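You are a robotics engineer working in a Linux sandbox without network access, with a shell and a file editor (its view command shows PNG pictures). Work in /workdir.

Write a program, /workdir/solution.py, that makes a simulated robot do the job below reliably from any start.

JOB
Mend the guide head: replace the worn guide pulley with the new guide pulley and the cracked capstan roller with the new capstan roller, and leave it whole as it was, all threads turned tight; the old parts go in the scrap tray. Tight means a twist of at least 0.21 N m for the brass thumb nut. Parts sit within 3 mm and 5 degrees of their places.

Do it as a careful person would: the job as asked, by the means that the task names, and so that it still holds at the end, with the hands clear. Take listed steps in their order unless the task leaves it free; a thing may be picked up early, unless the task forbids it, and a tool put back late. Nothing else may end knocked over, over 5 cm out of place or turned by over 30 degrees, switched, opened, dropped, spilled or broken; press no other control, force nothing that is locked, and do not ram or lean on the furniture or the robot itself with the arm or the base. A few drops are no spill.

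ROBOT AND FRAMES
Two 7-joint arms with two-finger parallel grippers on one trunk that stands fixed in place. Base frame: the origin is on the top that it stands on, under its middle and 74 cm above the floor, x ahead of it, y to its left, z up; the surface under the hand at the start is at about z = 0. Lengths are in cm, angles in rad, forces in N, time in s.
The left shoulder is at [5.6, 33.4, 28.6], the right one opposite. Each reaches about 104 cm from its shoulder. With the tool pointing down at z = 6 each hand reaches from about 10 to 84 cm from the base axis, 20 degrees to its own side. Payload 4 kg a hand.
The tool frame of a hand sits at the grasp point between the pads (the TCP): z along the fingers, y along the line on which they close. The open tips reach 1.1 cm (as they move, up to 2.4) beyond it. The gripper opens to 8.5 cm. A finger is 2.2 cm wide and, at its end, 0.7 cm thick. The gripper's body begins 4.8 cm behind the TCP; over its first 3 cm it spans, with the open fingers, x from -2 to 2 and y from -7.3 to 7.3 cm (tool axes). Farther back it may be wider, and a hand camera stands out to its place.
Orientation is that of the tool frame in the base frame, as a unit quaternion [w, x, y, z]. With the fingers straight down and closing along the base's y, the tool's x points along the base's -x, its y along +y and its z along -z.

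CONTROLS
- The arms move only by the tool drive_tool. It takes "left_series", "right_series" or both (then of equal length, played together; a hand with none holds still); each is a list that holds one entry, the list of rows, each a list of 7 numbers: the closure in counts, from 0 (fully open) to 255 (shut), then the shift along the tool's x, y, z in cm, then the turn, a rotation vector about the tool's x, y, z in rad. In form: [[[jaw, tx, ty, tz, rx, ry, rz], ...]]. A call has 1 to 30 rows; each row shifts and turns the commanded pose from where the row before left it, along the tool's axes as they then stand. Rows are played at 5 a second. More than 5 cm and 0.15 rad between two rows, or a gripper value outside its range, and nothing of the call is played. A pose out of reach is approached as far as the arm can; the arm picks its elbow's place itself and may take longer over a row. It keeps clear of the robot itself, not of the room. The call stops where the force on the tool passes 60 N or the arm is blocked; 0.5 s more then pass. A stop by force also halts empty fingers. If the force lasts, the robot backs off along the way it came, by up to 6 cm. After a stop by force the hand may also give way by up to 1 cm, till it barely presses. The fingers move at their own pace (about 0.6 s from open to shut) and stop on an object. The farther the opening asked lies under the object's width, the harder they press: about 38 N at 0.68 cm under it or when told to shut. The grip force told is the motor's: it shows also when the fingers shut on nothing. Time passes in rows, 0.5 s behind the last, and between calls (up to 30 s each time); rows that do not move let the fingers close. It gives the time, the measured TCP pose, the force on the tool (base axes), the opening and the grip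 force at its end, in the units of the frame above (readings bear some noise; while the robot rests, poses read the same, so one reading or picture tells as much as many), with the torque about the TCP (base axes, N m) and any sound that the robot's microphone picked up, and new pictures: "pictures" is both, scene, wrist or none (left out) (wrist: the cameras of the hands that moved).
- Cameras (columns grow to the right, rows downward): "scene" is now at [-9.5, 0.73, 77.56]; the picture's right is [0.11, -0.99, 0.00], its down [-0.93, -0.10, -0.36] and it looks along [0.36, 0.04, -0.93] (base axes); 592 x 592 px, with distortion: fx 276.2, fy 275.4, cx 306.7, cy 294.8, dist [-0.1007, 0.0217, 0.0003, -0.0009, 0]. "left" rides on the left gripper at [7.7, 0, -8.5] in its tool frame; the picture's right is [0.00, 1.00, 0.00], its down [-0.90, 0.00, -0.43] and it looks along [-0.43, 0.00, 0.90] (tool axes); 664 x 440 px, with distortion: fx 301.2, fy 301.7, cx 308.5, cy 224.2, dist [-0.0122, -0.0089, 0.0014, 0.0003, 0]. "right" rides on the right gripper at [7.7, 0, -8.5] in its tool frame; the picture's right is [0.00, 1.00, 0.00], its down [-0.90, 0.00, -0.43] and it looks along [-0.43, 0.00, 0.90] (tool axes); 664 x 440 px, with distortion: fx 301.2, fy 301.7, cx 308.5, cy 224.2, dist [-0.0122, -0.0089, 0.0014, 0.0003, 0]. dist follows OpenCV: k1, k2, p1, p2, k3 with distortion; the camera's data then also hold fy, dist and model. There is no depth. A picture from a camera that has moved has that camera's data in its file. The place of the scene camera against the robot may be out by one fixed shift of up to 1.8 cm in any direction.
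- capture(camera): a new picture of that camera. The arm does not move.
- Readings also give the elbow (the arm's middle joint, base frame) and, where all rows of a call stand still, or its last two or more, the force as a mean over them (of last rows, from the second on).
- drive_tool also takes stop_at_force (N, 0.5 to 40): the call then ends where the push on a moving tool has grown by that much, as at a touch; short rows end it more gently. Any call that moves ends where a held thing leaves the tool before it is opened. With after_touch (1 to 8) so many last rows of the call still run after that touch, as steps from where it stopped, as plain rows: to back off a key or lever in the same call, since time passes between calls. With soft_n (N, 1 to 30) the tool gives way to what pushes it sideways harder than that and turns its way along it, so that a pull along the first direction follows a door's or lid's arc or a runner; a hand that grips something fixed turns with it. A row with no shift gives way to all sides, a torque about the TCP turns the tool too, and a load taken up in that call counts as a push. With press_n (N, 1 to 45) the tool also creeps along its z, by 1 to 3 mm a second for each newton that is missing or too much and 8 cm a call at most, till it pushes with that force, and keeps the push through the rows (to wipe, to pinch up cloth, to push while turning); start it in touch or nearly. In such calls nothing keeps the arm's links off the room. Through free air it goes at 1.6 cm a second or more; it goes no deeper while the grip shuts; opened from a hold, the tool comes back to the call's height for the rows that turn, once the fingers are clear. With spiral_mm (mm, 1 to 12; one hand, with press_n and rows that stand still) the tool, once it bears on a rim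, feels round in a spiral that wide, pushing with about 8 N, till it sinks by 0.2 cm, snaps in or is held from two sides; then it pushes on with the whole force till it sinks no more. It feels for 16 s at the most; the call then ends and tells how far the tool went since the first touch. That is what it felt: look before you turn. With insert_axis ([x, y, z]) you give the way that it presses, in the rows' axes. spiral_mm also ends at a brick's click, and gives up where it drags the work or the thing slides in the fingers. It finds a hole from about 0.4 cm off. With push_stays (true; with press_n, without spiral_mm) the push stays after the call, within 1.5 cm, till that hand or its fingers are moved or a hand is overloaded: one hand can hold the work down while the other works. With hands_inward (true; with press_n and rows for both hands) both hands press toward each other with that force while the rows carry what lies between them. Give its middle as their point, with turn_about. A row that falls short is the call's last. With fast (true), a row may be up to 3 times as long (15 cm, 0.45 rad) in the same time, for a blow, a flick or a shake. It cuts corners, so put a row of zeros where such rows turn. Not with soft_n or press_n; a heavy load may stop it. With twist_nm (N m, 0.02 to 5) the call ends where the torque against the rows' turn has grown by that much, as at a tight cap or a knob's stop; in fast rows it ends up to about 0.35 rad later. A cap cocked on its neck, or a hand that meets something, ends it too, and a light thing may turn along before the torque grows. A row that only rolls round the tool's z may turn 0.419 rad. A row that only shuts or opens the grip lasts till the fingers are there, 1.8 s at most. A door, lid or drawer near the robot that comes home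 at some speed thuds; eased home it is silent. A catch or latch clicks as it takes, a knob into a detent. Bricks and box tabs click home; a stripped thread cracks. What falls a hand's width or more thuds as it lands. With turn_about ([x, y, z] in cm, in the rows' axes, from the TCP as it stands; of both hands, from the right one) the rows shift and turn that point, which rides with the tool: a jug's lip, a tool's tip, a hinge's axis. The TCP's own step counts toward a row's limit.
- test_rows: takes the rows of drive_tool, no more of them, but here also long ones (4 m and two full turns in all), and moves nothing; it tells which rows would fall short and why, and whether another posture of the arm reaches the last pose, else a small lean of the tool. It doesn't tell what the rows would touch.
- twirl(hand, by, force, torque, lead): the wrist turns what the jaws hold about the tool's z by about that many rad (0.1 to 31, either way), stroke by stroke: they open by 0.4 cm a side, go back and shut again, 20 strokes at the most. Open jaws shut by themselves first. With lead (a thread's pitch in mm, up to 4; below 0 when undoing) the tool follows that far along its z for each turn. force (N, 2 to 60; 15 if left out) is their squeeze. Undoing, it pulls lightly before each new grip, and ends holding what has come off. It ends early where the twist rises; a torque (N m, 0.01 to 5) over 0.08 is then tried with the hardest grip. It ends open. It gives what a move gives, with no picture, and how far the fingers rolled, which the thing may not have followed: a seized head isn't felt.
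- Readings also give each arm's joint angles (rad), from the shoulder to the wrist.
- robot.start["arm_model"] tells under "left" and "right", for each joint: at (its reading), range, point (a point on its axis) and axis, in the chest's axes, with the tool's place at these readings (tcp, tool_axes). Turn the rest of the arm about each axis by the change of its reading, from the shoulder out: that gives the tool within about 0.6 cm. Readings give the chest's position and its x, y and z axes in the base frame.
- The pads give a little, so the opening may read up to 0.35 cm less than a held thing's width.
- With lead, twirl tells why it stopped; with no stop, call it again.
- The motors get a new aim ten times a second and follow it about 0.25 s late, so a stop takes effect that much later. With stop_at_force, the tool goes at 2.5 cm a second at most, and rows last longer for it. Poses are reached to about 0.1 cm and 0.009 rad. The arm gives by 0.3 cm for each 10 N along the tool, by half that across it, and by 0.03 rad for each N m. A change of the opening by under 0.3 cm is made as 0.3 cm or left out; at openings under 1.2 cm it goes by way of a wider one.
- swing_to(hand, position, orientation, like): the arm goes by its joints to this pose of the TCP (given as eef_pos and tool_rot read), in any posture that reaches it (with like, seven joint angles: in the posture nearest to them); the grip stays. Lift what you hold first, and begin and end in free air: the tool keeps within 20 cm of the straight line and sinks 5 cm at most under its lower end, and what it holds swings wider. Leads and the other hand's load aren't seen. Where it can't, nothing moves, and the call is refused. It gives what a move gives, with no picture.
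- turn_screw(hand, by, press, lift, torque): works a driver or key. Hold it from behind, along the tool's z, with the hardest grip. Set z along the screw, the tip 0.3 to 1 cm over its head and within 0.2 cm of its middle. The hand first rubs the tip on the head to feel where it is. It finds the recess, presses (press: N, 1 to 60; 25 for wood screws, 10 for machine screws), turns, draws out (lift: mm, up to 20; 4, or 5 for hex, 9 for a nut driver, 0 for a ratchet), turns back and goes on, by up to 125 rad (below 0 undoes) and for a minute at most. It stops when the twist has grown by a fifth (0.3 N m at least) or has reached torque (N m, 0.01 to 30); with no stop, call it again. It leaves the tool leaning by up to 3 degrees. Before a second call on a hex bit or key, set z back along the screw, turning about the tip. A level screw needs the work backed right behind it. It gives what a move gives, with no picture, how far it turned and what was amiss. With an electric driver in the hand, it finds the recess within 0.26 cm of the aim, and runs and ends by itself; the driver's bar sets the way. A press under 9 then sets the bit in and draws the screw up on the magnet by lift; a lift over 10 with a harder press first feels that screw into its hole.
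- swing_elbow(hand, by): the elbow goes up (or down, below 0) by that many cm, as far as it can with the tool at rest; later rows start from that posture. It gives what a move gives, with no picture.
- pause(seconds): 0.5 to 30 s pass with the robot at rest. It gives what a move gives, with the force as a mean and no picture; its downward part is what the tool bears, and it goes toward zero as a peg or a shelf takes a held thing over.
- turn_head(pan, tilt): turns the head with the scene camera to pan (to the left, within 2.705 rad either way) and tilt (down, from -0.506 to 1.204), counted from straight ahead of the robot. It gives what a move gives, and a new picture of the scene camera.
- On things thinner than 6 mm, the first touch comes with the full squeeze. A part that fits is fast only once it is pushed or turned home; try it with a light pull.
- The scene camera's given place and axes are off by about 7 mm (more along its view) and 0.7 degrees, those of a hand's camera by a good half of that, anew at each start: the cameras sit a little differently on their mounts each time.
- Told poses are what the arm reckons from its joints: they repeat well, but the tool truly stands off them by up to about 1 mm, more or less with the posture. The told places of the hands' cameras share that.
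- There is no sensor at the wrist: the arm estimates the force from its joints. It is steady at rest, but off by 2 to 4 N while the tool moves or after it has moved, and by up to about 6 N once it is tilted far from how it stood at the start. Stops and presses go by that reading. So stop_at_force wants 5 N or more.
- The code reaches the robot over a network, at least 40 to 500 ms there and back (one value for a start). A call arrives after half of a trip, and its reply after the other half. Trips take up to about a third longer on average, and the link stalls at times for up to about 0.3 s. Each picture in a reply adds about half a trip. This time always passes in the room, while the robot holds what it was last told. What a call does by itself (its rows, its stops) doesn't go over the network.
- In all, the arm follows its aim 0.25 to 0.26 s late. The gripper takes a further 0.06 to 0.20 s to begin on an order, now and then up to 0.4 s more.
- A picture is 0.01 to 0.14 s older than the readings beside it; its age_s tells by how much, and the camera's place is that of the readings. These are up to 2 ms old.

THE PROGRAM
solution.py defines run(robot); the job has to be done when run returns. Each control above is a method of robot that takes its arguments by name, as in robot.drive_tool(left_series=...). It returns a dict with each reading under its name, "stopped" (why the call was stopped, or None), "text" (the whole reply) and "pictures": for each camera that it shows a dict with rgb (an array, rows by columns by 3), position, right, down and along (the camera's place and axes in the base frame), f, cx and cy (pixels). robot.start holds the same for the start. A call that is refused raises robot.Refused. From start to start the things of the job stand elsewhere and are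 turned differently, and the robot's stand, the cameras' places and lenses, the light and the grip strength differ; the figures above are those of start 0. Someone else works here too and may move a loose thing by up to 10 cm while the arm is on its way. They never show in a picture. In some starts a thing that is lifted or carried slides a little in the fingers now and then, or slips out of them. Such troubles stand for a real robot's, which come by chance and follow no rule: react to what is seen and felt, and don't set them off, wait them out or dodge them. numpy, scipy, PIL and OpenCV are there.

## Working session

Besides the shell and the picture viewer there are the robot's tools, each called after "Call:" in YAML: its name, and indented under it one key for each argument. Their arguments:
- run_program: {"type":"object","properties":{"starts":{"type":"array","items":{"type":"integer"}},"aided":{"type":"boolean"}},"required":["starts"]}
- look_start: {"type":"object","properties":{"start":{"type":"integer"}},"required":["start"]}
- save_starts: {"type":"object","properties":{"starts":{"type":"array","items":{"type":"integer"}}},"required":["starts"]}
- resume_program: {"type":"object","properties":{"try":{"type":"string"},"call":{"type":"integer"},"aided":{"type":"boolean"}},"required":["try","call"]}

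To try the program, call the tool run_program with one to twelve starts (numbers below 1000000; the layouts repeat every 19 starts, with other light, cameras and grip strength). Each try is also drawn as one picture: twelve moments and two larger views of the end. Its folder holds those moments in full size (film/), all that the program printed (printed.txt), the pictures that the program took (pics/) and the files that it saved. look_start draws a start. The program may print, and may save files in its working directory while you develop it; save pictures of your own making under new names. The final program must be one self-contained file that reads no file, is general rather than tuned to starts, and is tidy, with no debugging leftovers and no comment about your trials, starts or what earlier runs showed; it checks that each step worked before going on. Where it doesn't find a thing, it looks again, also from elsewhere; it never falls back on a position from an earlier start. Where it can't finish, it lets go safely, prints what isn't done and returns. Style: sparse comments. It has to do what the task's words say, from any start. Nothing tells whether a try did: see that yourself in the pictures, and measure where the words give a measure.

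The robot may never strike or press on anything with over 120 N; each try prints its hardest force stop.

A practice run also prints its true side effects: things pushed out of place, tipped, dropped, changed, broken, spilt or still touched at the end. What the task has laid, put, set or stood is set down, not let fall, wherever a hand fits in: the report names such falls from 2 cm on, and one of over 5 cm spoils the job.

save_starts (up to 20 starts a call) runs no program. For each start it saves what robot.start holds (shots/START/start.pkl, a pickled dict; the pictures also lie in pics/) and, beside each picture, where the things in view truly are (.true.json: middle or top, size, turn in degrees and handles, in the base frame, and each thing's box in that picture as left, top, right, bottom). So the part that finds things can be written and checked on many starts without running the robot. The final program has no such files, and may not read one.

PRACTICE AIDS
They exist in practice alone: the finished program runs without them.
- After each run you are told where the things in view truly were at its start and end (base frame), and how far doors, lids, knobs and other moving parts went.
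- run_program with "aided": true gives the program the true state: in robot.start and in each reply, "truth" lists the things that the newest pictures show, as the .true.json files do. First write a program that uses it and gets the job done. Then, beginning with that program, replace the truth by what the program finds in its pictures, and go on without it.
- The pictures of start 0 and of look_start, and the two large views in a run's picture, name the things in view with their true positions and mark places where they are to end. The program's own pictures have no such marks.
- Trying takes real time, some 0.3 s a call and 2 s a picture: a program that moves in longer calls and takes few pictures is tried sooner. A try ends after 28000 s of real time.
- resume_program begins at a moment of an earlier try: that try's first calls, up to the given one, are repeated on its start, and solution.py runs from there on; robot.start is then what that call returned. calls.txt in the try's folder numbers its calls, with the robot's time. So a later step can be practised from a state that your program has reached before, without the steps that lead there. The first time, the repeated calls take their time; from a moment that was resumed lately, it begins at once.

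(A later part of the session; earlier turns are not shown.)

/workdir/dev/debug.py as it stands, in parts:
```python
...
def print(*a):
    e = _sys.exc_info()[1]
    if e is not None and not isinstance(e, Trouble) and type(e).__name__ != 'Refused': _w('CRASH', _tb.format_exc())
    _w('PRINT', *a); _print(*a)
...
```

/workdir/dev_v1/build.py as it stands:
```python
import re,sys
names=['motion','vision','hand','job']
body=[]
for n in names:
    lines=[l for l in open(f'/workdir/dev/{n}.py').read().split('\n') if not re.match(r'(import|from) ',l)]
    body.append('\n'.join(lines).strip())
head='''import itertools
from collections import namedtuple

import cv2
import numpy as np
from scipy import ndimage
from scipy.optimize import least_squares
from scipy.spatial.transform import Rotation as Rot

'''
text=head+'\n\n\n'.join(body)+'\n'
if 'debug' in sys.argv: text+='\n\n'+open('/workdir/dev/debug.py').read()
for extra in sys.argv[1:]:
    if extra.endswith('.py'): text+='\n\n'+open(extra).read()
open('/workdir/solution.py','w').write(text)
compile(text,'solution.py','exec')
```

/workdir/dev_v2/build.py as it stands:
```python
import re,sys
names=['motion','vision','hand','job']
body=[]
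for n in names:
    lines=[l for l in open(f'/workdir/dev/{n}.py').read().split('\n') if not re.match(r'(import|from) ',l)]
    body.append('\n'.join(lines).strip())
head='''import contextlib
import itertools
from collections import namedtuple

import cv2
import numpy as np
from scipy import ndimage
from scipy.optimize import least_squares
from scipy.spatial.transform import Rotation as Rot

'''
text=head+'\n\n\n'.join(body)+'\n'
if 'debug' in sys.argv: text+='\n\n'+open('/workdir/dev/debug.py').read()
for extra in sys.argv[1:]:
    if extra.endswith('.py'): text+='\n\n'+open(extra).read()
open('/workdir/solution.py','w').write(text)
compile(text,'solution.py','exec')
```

```bash
cd /workdir; tail -150 runs/051_start147/calls.txt | awk '{printf "%s:%s:%s ", $1,$2,$4}'; echo; cat dev/debug.py; cat dev/build.py
```

```text
303:569.5:drive_tool 304:573.5:drive_tool 305:578.0:drive_tool 306:578.9:drive_tool 307:579.9:drive_tool 308:583.9:drive_tool 309:588.3:drive_tool 310:589.1:drive_tool 311:590.3:drive_tool 312:594.4:drive_tool 313:599.0:drive_tool 314:599.8:drive_tool 315:601.0:drive_tool 316:605.0:drive_tool 317:609.3:drive_tool 318:610.1:drive_tool 319:611.1:drive_tool 320:615.2:drive_tool 321:618.7:drive_tool 322:619.5:drive_tool 323:620.6:drive_tool 324:623.6:drive_tool 325:626.2:drive_tool 326:629.0:drive_tool 327:629.9:drive_tool 328:631.1:drive_tool 329:633.4:drive_tool 330:635.6:drive_tool 331:638.1:drive_tool 332:638.9:drive_tool 333:640.1:drive_tool 334:641.2:drive_tool 335:643.5:drive_tool 336:645.5:drive_tool 337:646.4:drive_tool 338:647.4:drive_tool 339:648.4:drive_tool 340:650.6:drive_tool 341:651.9:drive_tool 342:652.9:drive_tool 343:655.3:drive_tool 344:655.4:capture 345:656.5:drive_tool 346:656.7:capture 347:658.8:drive_tool 348:658.9:capture 349:662.0:drive_tool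 350:662.1:capture 351:663.0:test_rows 352:664.6:drive_tool 353:664.7:capture 354:665.8:drive_tool 355:666.0:capture 356:667.1:drive_tool 357:668.3:drive_tool 358:671.0:drive_tool 359:671.1:capture 360:674.6:drive_tool 361:674.7:capture 362:675.6:test_rows 363:679.0:drive_tool 364:679.1:capture 365:680.4:drive_tool 366:680.5:capture 367:682.4:drive_tool 368:682.6:capture 369:684.2:drive_tool 370:685.6:drive_tool 371:691.3:drive_tool 372:691.4:capture 373:692.3:drive_tool 374:693.3:drive_tool 375:694.1:drive_tool 376:695.0:drive_tool 377:697.2:drive_tool 378:698.1:drive_tool 379:704.7:drive_tool 380:706.1:drive_tool 381:707.8:drive_tool 382:709.4:drive_tool 383:710.6:drive_tool 384:716.8:drive_tool 385:717.6:drive_tool 386:718.8:drive_tool 387:723.1:drive_tool 388:727.2:drive_tool 389:728.0:drive_tool 390:729.0:drive_tool 391:733.5:drive_tool 392:738.8:drive_tool 393:739.7:drive_tool 394:740.7:drive_tool 395:745.3:drive_tool 396:750.2:drive_tool 397:751.0:drive_tool 398:752.0:drive_tool 399:756.5:drive_tool 400:761.6:drive_tool 401:762.5:drive_tool 402:763.7:drive_tool 403:768.3:drive_tool 404:773.1:drive_tool 405:774.0:drive_tool 406:775.2:drive_tool 407:779.8:drive_tool 408:784.5:drive_tool 409:785.3:drive_tool 410:786.4:drive_tool 411:791.0:drive_tool 412:794.7:drive_tool 413:795.5:drive_tool 414:796.7:drive_tool 415:799.7:drive_tool 416:801.9:drive_tool 417:805.1:drive_tool 418:806.0:drive_tool 419:807.0:drive_tool 420:808.1:drive_tool 421:810.3:drive_tool 422:812.3:drive_tool 423:813.1:drive_tool 424:814.3:drive_tool 425:815.3:drive_tool 426:818.1:drive_tool 427:819.6:drive_tool 428:820.5:drive_tool 429:821.7:drive_tool 430:822.6:drive_tool 431:824.8:drive_tool 432:826.0:drive_tool 433:827.1:drive_tool 434:829.3:drive_tool 435:829.4:capture 436:830.5:drive_tool 437:830.7:capture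 438:832.9:drive_tool 439:833.0:capture 440:834.2:drive_tool 441:834.4:capture 442:835.6:drive_tool 443:835.7:capture 444:839.1:drive_tool 445:839.2:capture 446:841.5:drive_tool 447:841.6:capture 448:843.2:drive_tool 449:843.3:capture 450:844.2:drive_tool 451:851.1:drive_tool 452:854.3:drive_tool 
# ---- development hooks
import pickle as _pk, traceback as _tb, time as _time, copy as _copy, os as _os
np.set_printoptions(precision=2, suppress=True, linewidth=220)
_F = open('log.txt', 'w'); _REC = []; _STATES = {}
RESUME = None
_TRUE = {'new guide pulley': 'guide pulley', 'sound guide pulley': 'guide pulley', 'new capstan roller': 'capstan roller'}
def _w(*a):
    _F.write(' '.join(f'{x:.2f}' if isinstance(x, (float, np.floating)) else str(x) for x in a) + '\n'); _F.flush()
class _Robot:
    def __init__(s, r): s.r = r; s.start = r.start; s.Refused = r.Refused; s.n = 0; s.t = 0; s.truth = r.start.get('truth') or []; s.pics = []
    def __getattr__(s, name):
        def call(**kw):
            s.n += 1
            out = getattr(s.r, name)(**kw)
            s.t = out.get('t', s.t); s.truth = out.get('truth') or s.truth
            for cam, p in (out.get('pictures') or {}).items(): s.pics.append((s.n, cam))
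            q = out.get('right_joint angles')
            if name == 'swing_to' or q and q[5] < 0.1: _w('   !', s.n, name, q, out.get('right_eef_pos'))
            extra = [l for l in out['text'].split('\n') if l and not l.startswith(('stops so far', 't:', 'left_', 'right_', 'chest', 'head', 'left joints', 'right joints'))]
            if name == 'drive_tool' and extra and not (len(extra) == 1 and 'changed by as much' in extra[0]): _w('   #', s.n, s.t, ' | '.join(extra)[:200], out.get('right_eef_pos'), out.get('left_eef_pos'))
            return out
        return call
_PK = ('mounted', 'seat', 'pos', 'axes', 'fallen'); _HK = ('fix', 'hold', 'span', 'jaw', 'aim', 'aim_rot', 'pos', 'rot', 'width', 'force', 'moment', 'wrist', 'shoulder', 'sense', 'joints')
class _Job(Job):
    done = -1
    def log(s, *a):
        if a[0] == 'STEP': s.done += 1
        if a[0] in ('STEP', 'RECOVER'): s.save()
        _w(f'[{s.robot.n} {s.robot.t:.0f}s]', *a)
    def save(s):
        _STATES[s.robot.n] = _copy.deepcopy(dict(done=s.done, parts=[{k: v for k, v in vars(p).items() if k != 'shape'} for p in s.parts], hands=[{k: getattr(h, k) for k in _HK} for h in s.hands],
            held=[s.parts.index(h.held) if h.held else None for h in s.hands], hand=s.hands.index(s.hand), worker=s.hands.index(s.worker),
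            job={k: v for k, v in vars(s).items() if k in ('plate', 'tray', 'scene_fix', 'clutter')}))
        _pk.dump((_STATES, s.table), open('states.pkl', 'wb'))
    def restore(s, folder, n):
        states, s.table = _pk.load(open(f'/workdir/runs/{folder}/states.pkl', 'rb')); st = states[n]
        s.table = (s.table[0], s.table[1], list(s.table[2]))
        if (s.table[2][1][:20] == 0).any():
            m = s.table[2][1] == 0; m[:110] = False; s.table[2][1] = ndimage.distance_transform_edt(~m) * 0.5
        for p, d in zip(s.parts, st['parts']): vars(p).update(d)
        for h, d, held in zip(s.hands, st['hands'], st['held']): vars(h).update(d); h.held = None if held is None else s.parts[held]
        s.hand, s.worker = s.hands[st['hand']], s.hands[st['worker']]; vars(s).update(st['job']); s.robot.n = n; s.first = st['done']; s.done = s.first - 1
    first = 0
    def steps(s): return Job.steps(s)[s.first:]
    def true(s, part, origin, axes=np.eye(3)):
        c = [t for t in s.robot.truth if t['name'] == _TRUE.get(part.name, part.name) and 'centre' in t]
        if not c: return ''
        mid = middle_of(part.shape, origin, axes)
        t = min(c, key=lambda t: np.linalg.norm(np.array(t['centre']) - mid))
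        return f"err {mid - t['centre']} tilt {t['tilt']} yaw {t['yaw']}"
    def rec(s, what, part, **kw):
        h = s.hand
        _REC.append(_copy.deepcopy(dict(what=what, name=part and part.name, n=s.robot.n, pic=len(s.robot.pics), side=h.side, pos=h.pos, rot=h.rot, fix=h.fix, width=h.width, hold=h.hold, plate=s.plate, tray=s.tray, truth=s.robot.truth, **kw)))
        _pk.dump(_REC, open('rec.pkl', 'wb'))
    def spot(s, view, part, centre, reach):
        ok = Job.spot(s, view, part, centre, reach)
        s.log('spot', part.name, ok, 'from z', s.hand.pos[2], *([part.pos, 'q', _Q[-1], s.true(part, part.pos)] if ok else [centre])); s.rec('spot', part, centre=centre, reach=reach, ok=ok, found=part.pos, axes=part.axes); return ok
    def study(s, part, point, reach):
        k = len(_Q); t = _time.time(); taken = [middle_of(o.shape, *s.pose_of(o)) for o in s.others(part)]; ok = Job.study(s, part, point, reach)
        s.log('study', part.name, point, reach, ok, 'q', max(_Q[k:], default=0), *([middle_of(part.shape, part.pos, part.axes), part.axes[:, 2], 'fallen', part.fallen, s.true(part, part.pos, part.axes)] if ok else [s.true(part, point)]))
        s.rec('study', part, centre=point, reach=reach, ok=ok, found=part.pos, axes=part.axes, taken=taken); return ok
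    def inspect(s, *a):
        before = s.hand.hold; ok = Job.inspect(s, *a); h = s.hand; o, a = h.hold
        s.log('inspect', ok, o, 'was', before[0], 'tilt', a[:2, 2] / DEG, 'q', _Q[-1], 'w', h.width, s.true(h.held, h.pos + h.rot @ o, h.rot @ a)); s.rec('inspect', h.held, before=before); return ok
    def measure_plate(s, part):
        b = s.plate.copy(); Job.measure_plate(s, part); s.log('plate', s.plate[:2], s.plate[2] / DEG, 'seat moved', (s.seat_of(part) - placed(b, part.seat))[:2])
    def survey(s):
        Job.survey(s); s.log('survey', s.plate, s.tray, s.worker.fix[:3], s.worker.fix[3:] / DEG, 'worn', s.seat_of(s.worn), s.pulley.pos, s.capstan.pos)
    def choose_grip(s, part):
        r = Job.choose_grip(s, part); s.log('grip', r.hand.side, 'turn', r.turn / DEG, 'lean', r.lean / DEG, 'along', r.along, 'open', r.opening, 'room', r.room, 'cost', r.cost); return r
    def set_down(s, spot, yaw, lean):
        s.log('set_down', spot, yaw / DEG, 'lean', lean / DEG, s.clutter); Job.set_down(s, spot, yaw, lean)
    def check_seated(s, part):
        ok = Job.check_seated(s, part); s.log('check', part.name, ok, 'q', _Q[-1], s.true(part, s.seat_of(part))); s.rec('check', part); return ok
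    def recover(s):
        s.log('RECOVER'); Job.recover(s)
_Q = [0]
_fit = fit_outline
def fit_outline(*a, **k):
    r = _fit(*a, **k); _Q.append(r[2]); return r
_print = print
import sys as _sys
def print(*a):
    e = _sys.exc_info()[1]
    if e is not None and not isinstance(e, Trouble) and type(e).__name__ != 'Refused': _w('CRASH', _tb.format_exc())
    _w('PRINT', *a); _print(*a)
def _make(robot):
    if RESUME: robot.start.setdefault('arm_model', _pk.load(open('/workdir/shots/0/start.pkl', 'rb'))['arm_model'])
    job = _Job(_Robot(robot))
    if RESUME: job.restore(*RESUME)
    return job
def run(robot):
    job = _make(robot)
    if RESUME: Job.recover(job)
    job.run()
import re,sys
names=['motion','vision','hand','job']
debug='debug' in sys.argv
body=[]
for n in names:
    text=open(f'/workdir/dev/{n}.py').read()
    if not debug: text=text.replace("    def log(self, *what):\n        pass\n\n","")
    lines=[l for l in text.split('\n') if not re.match(r'(import|from) ',l) and (debug or not l.strip().startswith('self.log('))]
    body.append('\n'.join(lines).strip())
head='''"""Mends the guide head: takes off the thumb nuts and the bridge bar, swaps the worn guide pulley and the
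cracked capstan roller for the new ones, scraps the old parts, refits the bar and screws the nuts tight."""
import contextlib
import itertools
from collections import namedtuple

import cv2
import numpy as np
from scipy import ndimage
from scipy.optimize import least_squares
from scipy.spatial.transform import Rotation as Rot

'''
text=head+'\n\n\n'.join(body)+'\n'
if debug: text+='\n\n'+open('/workdir/dev/debug.py').read()
for extra in sys.argv[1:]:
    if extra.endswith('.py'): text+='\n\n'+open(extra).read()
open('/workdir/solution.py','w').write(text)
compile(text,'solution.py','exec')
```

```bash
cd /workdir; cp solution.py dev/final_candidate.py; grep -n "def roll" -A12 dev/hand.py; grep -n "def regrip" -A7 dev/job.py; grep -n "def rewind" -A10 dev/job.py; grep -n "^TIGHT\|^MOST_TWIST\|TIGHT *=\|MOST_TWIST *=" dev/*.py
cat > solution.py <<'E'
import numpy as np
def run(robot):
    def nut(r):
        c=[t for t in r.get('truth',[]) if t['name']=='brass thumb nut' and 'centre' in t]
        p=np.array(r['right_eef_pos'])
        if not c: return None
        t=min(c,key=lambda t:np.linalg.norm(np.array(t['centre'])-p)); return t['yaw'], t['centre']
    def go(jaw,rz,pic='none'):
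        return robot.drive_tool(right_series=[[[jaw,0,0,0,0,0,rz],[jaw,0,0,0,0,0,0],[jaw,0,0,0,0,0,0]]],pictures=pic)
    s=robot.start; print('start',s['right_eef_pos'],s['right_width'],s['right_moment'])
    r=go(130,0,'wrist'); m0=r['right_moment'][2]; print('open',r['right_width'],r['right_moment'],nut(r))
    r=go(255,0,'wrist'); print('shut',r['right_width'],r['right_moment'],nut(r))
    for i in range(14):
        r=go(255,0.03,'wrist' if i%2 else 'none'); print(i, round(r['right_moment'][2]-m0,3), nut(r) if i%2 else '')
E
```

```text
191:    def roll(self, angle, lift=0.0, per_row=0.4):
192-        """Rows that roll the upright hand, anticlockwise as seen from above."""
193-        count = int(np.ceil(abs(angle) / per_row))
194-        return [[self.jaw, 0, 0, -lift / count, 0, 0, -angle / count] for _ in range(count)]
195-
196-    def orbit(self, angle, pivot, lift):
197-        """Poses that screw the hand about an upright axis, anticlockwise as seen from above."""
198-        turns = [(k, turned(up(angle * k))) for k in np.linspace(0, 1, 35)[1:]]
199-        return [(pivot + turn @ (self.aim - pivot) + up(lift * k), turn @ self.aim_rot) for k, turn in turns]
200-
201-    def set_jaws(self, jaw):
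202-        self.jaw = jaw
203-        self.drive(self.still())
808:    def regrip(self, nut, stroke):
809-        self.rewind(self.seat_of(nut) + up(NUT.grip + 0.1), -stroke)
810-        self.hand.set_jaws(SHUT)
811-        if abs(self.hand.width - NUT.width) > 0.3:
812-            raise Trouble('the fingers lost the nut')
813-
814-    def spin_down(self, nut):
815-        while nut.raised > STROKE * LEAD:
747:    def rewind(self, point, stroke):
748-        """Opens the jaws round a nut and rolls the wrist back for the next stroke."""
749-        hand = self.hand
750-        hand.held = None
751-        hand.jaw = jaw_for(NUT.width + 1.1)
752-        if hand.drive(hand.still() + hand.roll(-stroke / 2 - hand.sense * hand.wrist)):
753-            raise Trouble('the wrist was stopped')
754-        hand.trim(0.7)
755-        hand.follow(hand.line(point, tool_axes(hand.attitude()[0])))
756-
757-    def is_caught(self):
dev/final_candidate.py:726:TIGHT, MOST_TWIST = 0.28, 0.7
dev/job.py:8:TIGHT, MOST_TWIST = 0.28, 0.7
```

Call:
resume_program:
  try: "051_start147"
  call: 341
  aided: true

```text
start 147: the program ran to its end; ended at 673 s after 16 calls; force stops 0; side effects: gh nut is still touched; picture: runs/052_start147/film.png
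truly, at the start (base frame, cm): guide pulley middle [25.5, 20.8, 2.3], turned -90.0 degrees; capstan roller middle [13.2, 10.5, 1.1], turned -45.0 degrees; guide pulley middle [35.0, 18.5, 1.1], turned -158.0 degrees; bridge bar middle [25.5, 15.0, 4.1], turned -90.0 degrees; brass thumb nut middle [25.5, 25.0, 5.3], turned -90.0 degrees; brass thumb nut middle [25.5, 5.0, 5.3], turned -90.0 degrees; worn guide pulley middle [25.5, 9.2, 2.3], turned -90.0 degrees; cracked capstan roller middle [25.5, 15.0, 2.3], turned -90.0 degrees; scrap tray top [26.0, 39.0, 0.4], turned -90.0 degrees; leaflet middle [54.0, 10.9, 13.3], turned -81.0 degrees; clamp knob middle [29.0, 61.5, 1.0], turned 0.0 degrees; brass collar middle [29.0, 70.5, 0.6], turned 0.0 degrees; leaflet middle [51.9, 85.0, 13.3], turned -90.0 degrees; guide head plate middle [25.5, 15.0, 2.7], turned -90.0 degrees; eight-way polishing jig middle [25.5, 85.0, 5.6], turned -90.0 degrees; scrap tray middle [26.0, 39.0, 1.8], turned -90.0 degrees
truly, at the end (base frame, cm): guide pulley middle [25.5, 20.7, 2.3], turned -91.0 degrees; capstan roller middle [25.4, 14.9, 2.3], turned -45.0 degrees; guide pulley middle [25.4, 9.1, 2.3], turned -83.0 degrees; bridge bar middle [25.4, 14.8, 4.1], turned -90.0 degrees; brass thumb nut middle [19.5, -3.1, 0.8], turned -9.0 degrees; brass thumb nut middle [25.3, 4.9, 5.3], turned 67.0 degrees; worn guide pulley middle [23.4, 36.9, 1.5], turned -90.0 degrees; cracked capstan roller middle [28.7, 41.3, 1.5], turned -90.0 degrees; scrap tray top [26.0, 39.0, 0.4], turned -90.0 degrees; guide head plate middle [25.4, 14.9, 2.7], turned -90.0 degrees; leaflet middle [54.0, 10.9, 13.3], turned -81.0 degrees; scrap tray middle [26.0, 39.0, 1.8], turned -90.0 degrees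; clamp knob middle [29.0, 61.5, 1.0], turned 0.0 degrees; brass collar middle [29.0, 70.5, 0.6], turned 0.0 degrees; unpolished connector middle [19.0, 60.3, 3.6], turned -90.0 degrees; leaflet middle [51.9, 85.0, 13.3], turned -90.0 degrees
start [25.37, 4.85, 7.24] 4.12 [0.19, 0.18, 0.11]
open 4.12 [0.18, 0.15, 0.1] (70.0, [25.3, 4.9, 5.3])
shut 2.67 [-0.01, 0.27, 0.09] (70.0, [25.3, 4.9, 5.3])
0 0.33 
1 0.29 (69.0, [25.3, 4.9, 5.3])
2 0.33 
3 0.27 (69.0, [25.3, 4.9, 5.3])
4 0.21 
5 0.2 (68.0, [25.3, 4.9, 5.3])
6 0.05 
7 0.29 (68.0, [25.3, 4.9, 5.3])
8 0.36 
9 0.34 (67.0, [25.3, 4.9, 5.3])
10 0.02 
11 -0.02 (67.0, [25.3, 4.9, 5.3])
12 0.36 
13 0.02 (67.0, [25.3, 4.9, 5.3])
```

```bash
cd /workdir; md5sum dev/final_candidate.py; head -3 solution.py; cp solution.py dev/probe_tight.py
```

```text
756dc843440a837ca348ca3dd4048e89  dev/final_candidate.py
import numpy as np
def run(robot):
    def nut(r):
```

Call:
resume_program:
  try: "051_start147"
  call: 432
  aided: true

```text
start 147: the program ran to its end; ended at 847 s after 16 calls; force stops 0; side effects: gh nut is still touched; picture: runs/053_start147/film.png
truly, at the start (base frame, cm): guide pulley middle [25.5, 20.8, 2.3], turned -90.0 degrees; capstan roller middle [13.2, 10.5, 1.1], turned -45.0 degrees; guide pulley middle [35.0, 18.5, 1.1], turned -158.0 degrees; bridge bar middle [25.5, 15.0, 4.1], turned -90.0 degrees; brass thumb nut middle [25.5, 25.0, 5.3], turned -90.0 degrees; brass thumb nut middle [25.5, 5.0, 5.3], turned -90.0 degrees; worn guide pulley middle [25.5, 9.2, 2.3], turned -90.0 degrees; cracked capstan roller middle [25.5, 15.0, 2.3], turned -90.0 degrees; scrap tray top [26.0, 39.0, 0.4], turned -90.0 degrees; leaflet middle [54.0, 10.9, 13.3], turned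 -81.0 degrees; clamp knob middle [29.0, 61.5, 1.0], turned 0.0 degrees; brass collar middle [29.0, 70.5, 0.6], turned 0.0 degrees; leaflet middle [51.9, 85.0, 13.3], turned -90.0 degrees; guide head plate middle [25.5, 15.0, 2.7], turned -90.0 degrees; eight-way polishing jig middle [25.5, 85.0, 5.6], turned -90.0 degrees; scrap tray middle [26.0, 39.0, 1.8], turned -90.0 degrees
truly, at the end (base frame, cm): guide pulley middle [25.4, 20.7, 2.3], turned -91.0 degrees; capstan roller middle [25.3, 14.9, 2.3], turned -45.0 degrees; guide pulley middle [25.3, 9.1, 2.3], turned -83.0 degrees; bridge bar middle [25.3, 14.8, 4.1], turned -90.0 degrees; brass thumb nut middle [25.4, 24.9, 5.3], turned 153.0 degrees; brass thumb nut middle [25.3, 4.9, 5.3], turned 70.0 degrees; worn guide pulley middle [23.4, 36.9, 1.5], turned -90.0 degrees; cracked capstan roller middle [28.7, 41.3, 1.5], turned -90.0 degrees; scrap tray top [26.0, 39.0, 0.4], turned -90.0 degrees; guide head plate middle [25.3, 14.9, 2.7], turned -90.0 degrees; scrap tray middle [26.0, 39.0, 1.8], turned -90.0 degrees; leaflet middle [54.0, 10.9, 13.3], turned -81.0 degrees; unpolished connector middle [19.0, 57.1, 3.6], turned -90.0 degrees; unpolished connector middle [19.0, 60.3, 3.6], turned -90.0 degrees; clamp knob middle [29.0, 61.5, 1.0], turned 0.0 degrees; unpolished connector middle [19.0, 66.7, 3.6], turned -90.0 degrees
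start [25.37, 24.9, 7.29] 4.09 [-0.01, 0.25, 0.07]
open 4.09 [0.04, 0.25, 0.08] (155.0, [25.4, 24.9, 5.3])
shut 2.77 [0.14, 0.08, 0.27] (155.0, [25.4, 24.9, 5.3])
0 0.12 
1 0.34 (154.0, [25.4, 24.9, 5.3])
2 0.27 
3 -0.01 (154.0, [25.4, 24.9, 5.3])
4 0.06 
5 0.07 (154.0, [25.4, 24.9, 5.3])
6 0.11 
7 0.16 (154.0, [25.4, 24.9, 5.3])
8 0.06 
9 0.21 (154.0, [25.4, 24.9, 5.3])
10 0.2 
11 0.27 (154.0, [25.4, 24.9, 5.3])
12 0.47 
13 0.49 (153.0, [25.4, 24.9, 5.3])
```

```bash
cd /workdir; cp dev/final_candidate.py solution.py; md5sum solution.py runs/051_start157/solution.py; python3 -m py_compile solution.py && echo compiles; python3 dev/lint.py; echo "-- file access / debugging / truth:"; grep -nE "open\(|pickle|truth|\.log\(|imwrite|np\.load|\.save\(" solution.py; echo "-- prints:"; grep -n "print(" solution.py; echo "-- comments:"; grep -n "#" solution.py; echo; sed -n '/    def persist/,$p' solution.py
```

```text
756dc843440a837ca348ca3dd4048e89  solution.py
756dc843440a837ca348ca3dd4048e89  runs/051_start157/solution.py
compiles
undefined {}
unknown attrs set()
unused []
long []
-- file access / debugging / truth:
443:    smooth = np.log(cv2.GaussianBlur(image, (0, 0), 1.0) + 0.05)
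1052:            around = np.log(view.colours(point + ring(shape.radius + 2.0, 0)[0]) + 0.05)
-- prints:
1149:                print(f'looking for the {part.name}: {trouble}')
1666:                print(f'{step.__name__} {" ".join(part.name for part in parts)}: {trouble}')
1694:            print('Not done: ' + '; '.join(step[0] for step in todo))
1698:            print('The hand could not be withdrawn.')
1700:            print('The guide head is mended.')
-- comments:
65:# Sizes in cm. A part's own frame has its origin in the middle of its foot.
232:# An outline has a row for each point: its place, its tangent, its outward direction, and whether
233:# the shape's tone rises (1), falls (-1) or just changes (0) that way.
296:# A footprint is a box of half sides `half`, rounded by `radius`; `grip` is the TCP's height over the foot.
297:# `outline` holds the crisp edges of a part that lies flat, `body` all that shows from any side.
769:    # An upturned nut's head lies so low that only that corner gets a hold on it.
815:    # ---- Where things are
882:    # ---- Looking
1211:    # ---- Taking and setting down
1442:                # A glint on a nut's rim can look like a tilt, so a nut that was taken anew counts as level.
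1461:    # ---- The thumb nuts
1546:    # ---- The steps of the job
1611:        # The bar would tip in the fingers if it were pushed harder while an end rests on a stud.

    def persist(self, step, *parts, tries=12):
        for attempt in range(tries):
            try:
                if attempt:
                    self.recover()
                return step(*parts)
            except Exception as trouble:
                print(f'{step.__name__} {" ".join(part.name for part in parts)}: {trouble}')
        raise Trouble('it kept going wrong')

    def steps(self):
        return [('find the guide head, the tray and the new parts', self.survey),
                *[('take off a thumb nut', self.set_aside, nut) for nut in self.nuts],
                ('take off the bridge bar', self.set_aside, self.bar),
                ('scrap the worn guide pulley', self.scrap, self.worn),
                ('fit the new guide pulley', self.mount, self.pulley),
                ('scrap the cracked capstan roller', self.scrap, self.cracked),
                ('fit the new capstan roller', self.mount, self.capstan),
                ('refit the bridge bar', self.mount, self.bar),
                *[('screw a thumb nut tight', self.screw_on, nut) for nut in self.nuts],
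                ('check the finished work', self.verify)]

    def withdraw(self):
        self.recover()
        if self.hand.held:
            self.put_aside()
        self.hand.park()

    def run(self):
        todo = self.steps()
        try:
            while todo:
                self.persist(*todo[0][1:])
                todo.pop(0)
        except Trouble:
            print('Not done: ' + '; '.join(step[0] for step in todo))
        try:
            self.persist(self.withdraw, tries=3)
        except Trouble:
            print('The hand could not be withdrawn.')
        if not todo:
            print('The guide head is mended.')


def run(robot):
    Job(robot).run()
```

View /workdir/runs/051_start154/film.png

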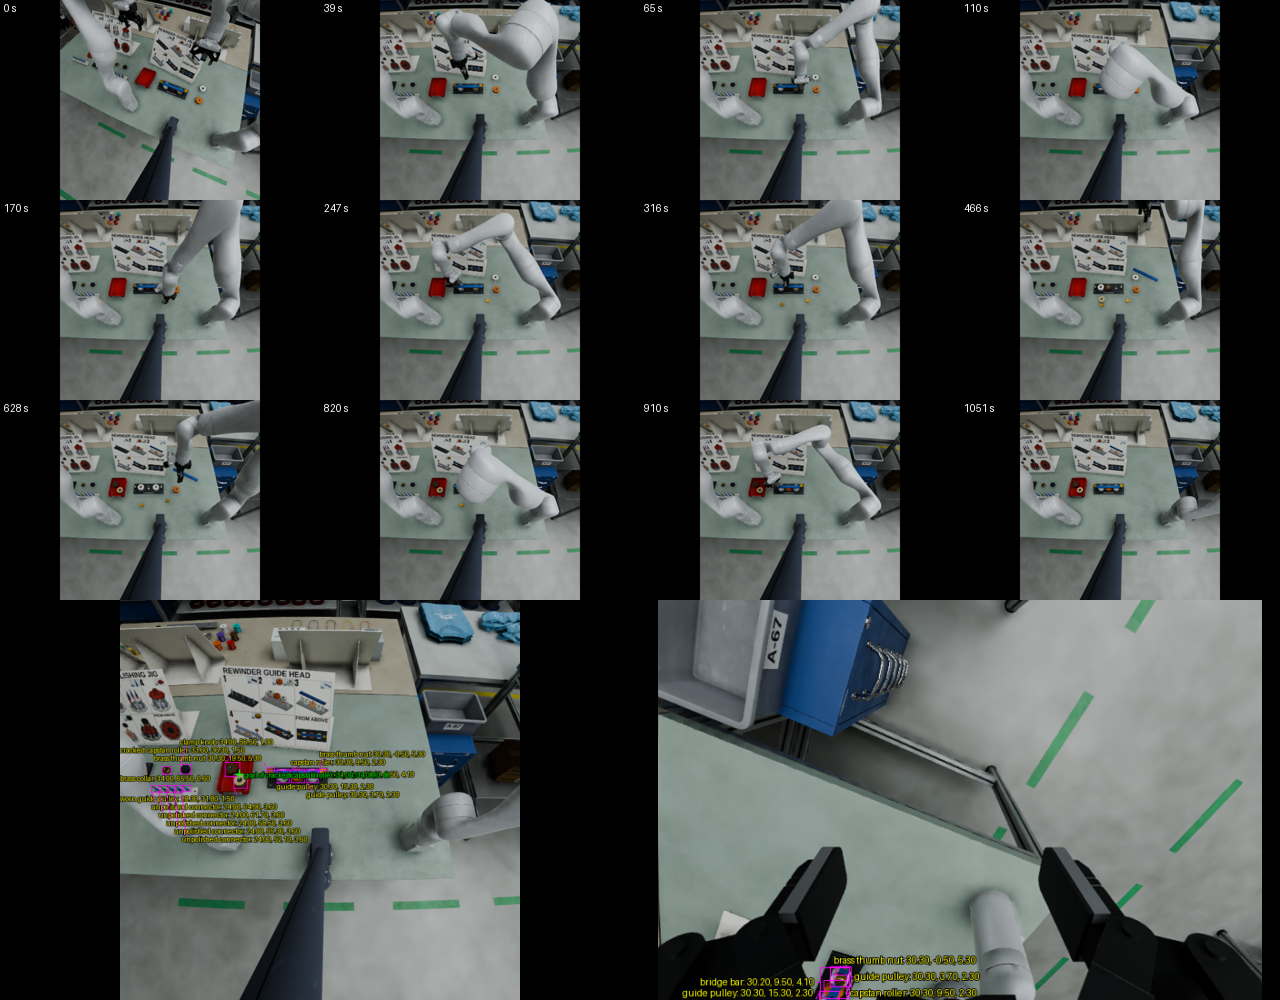

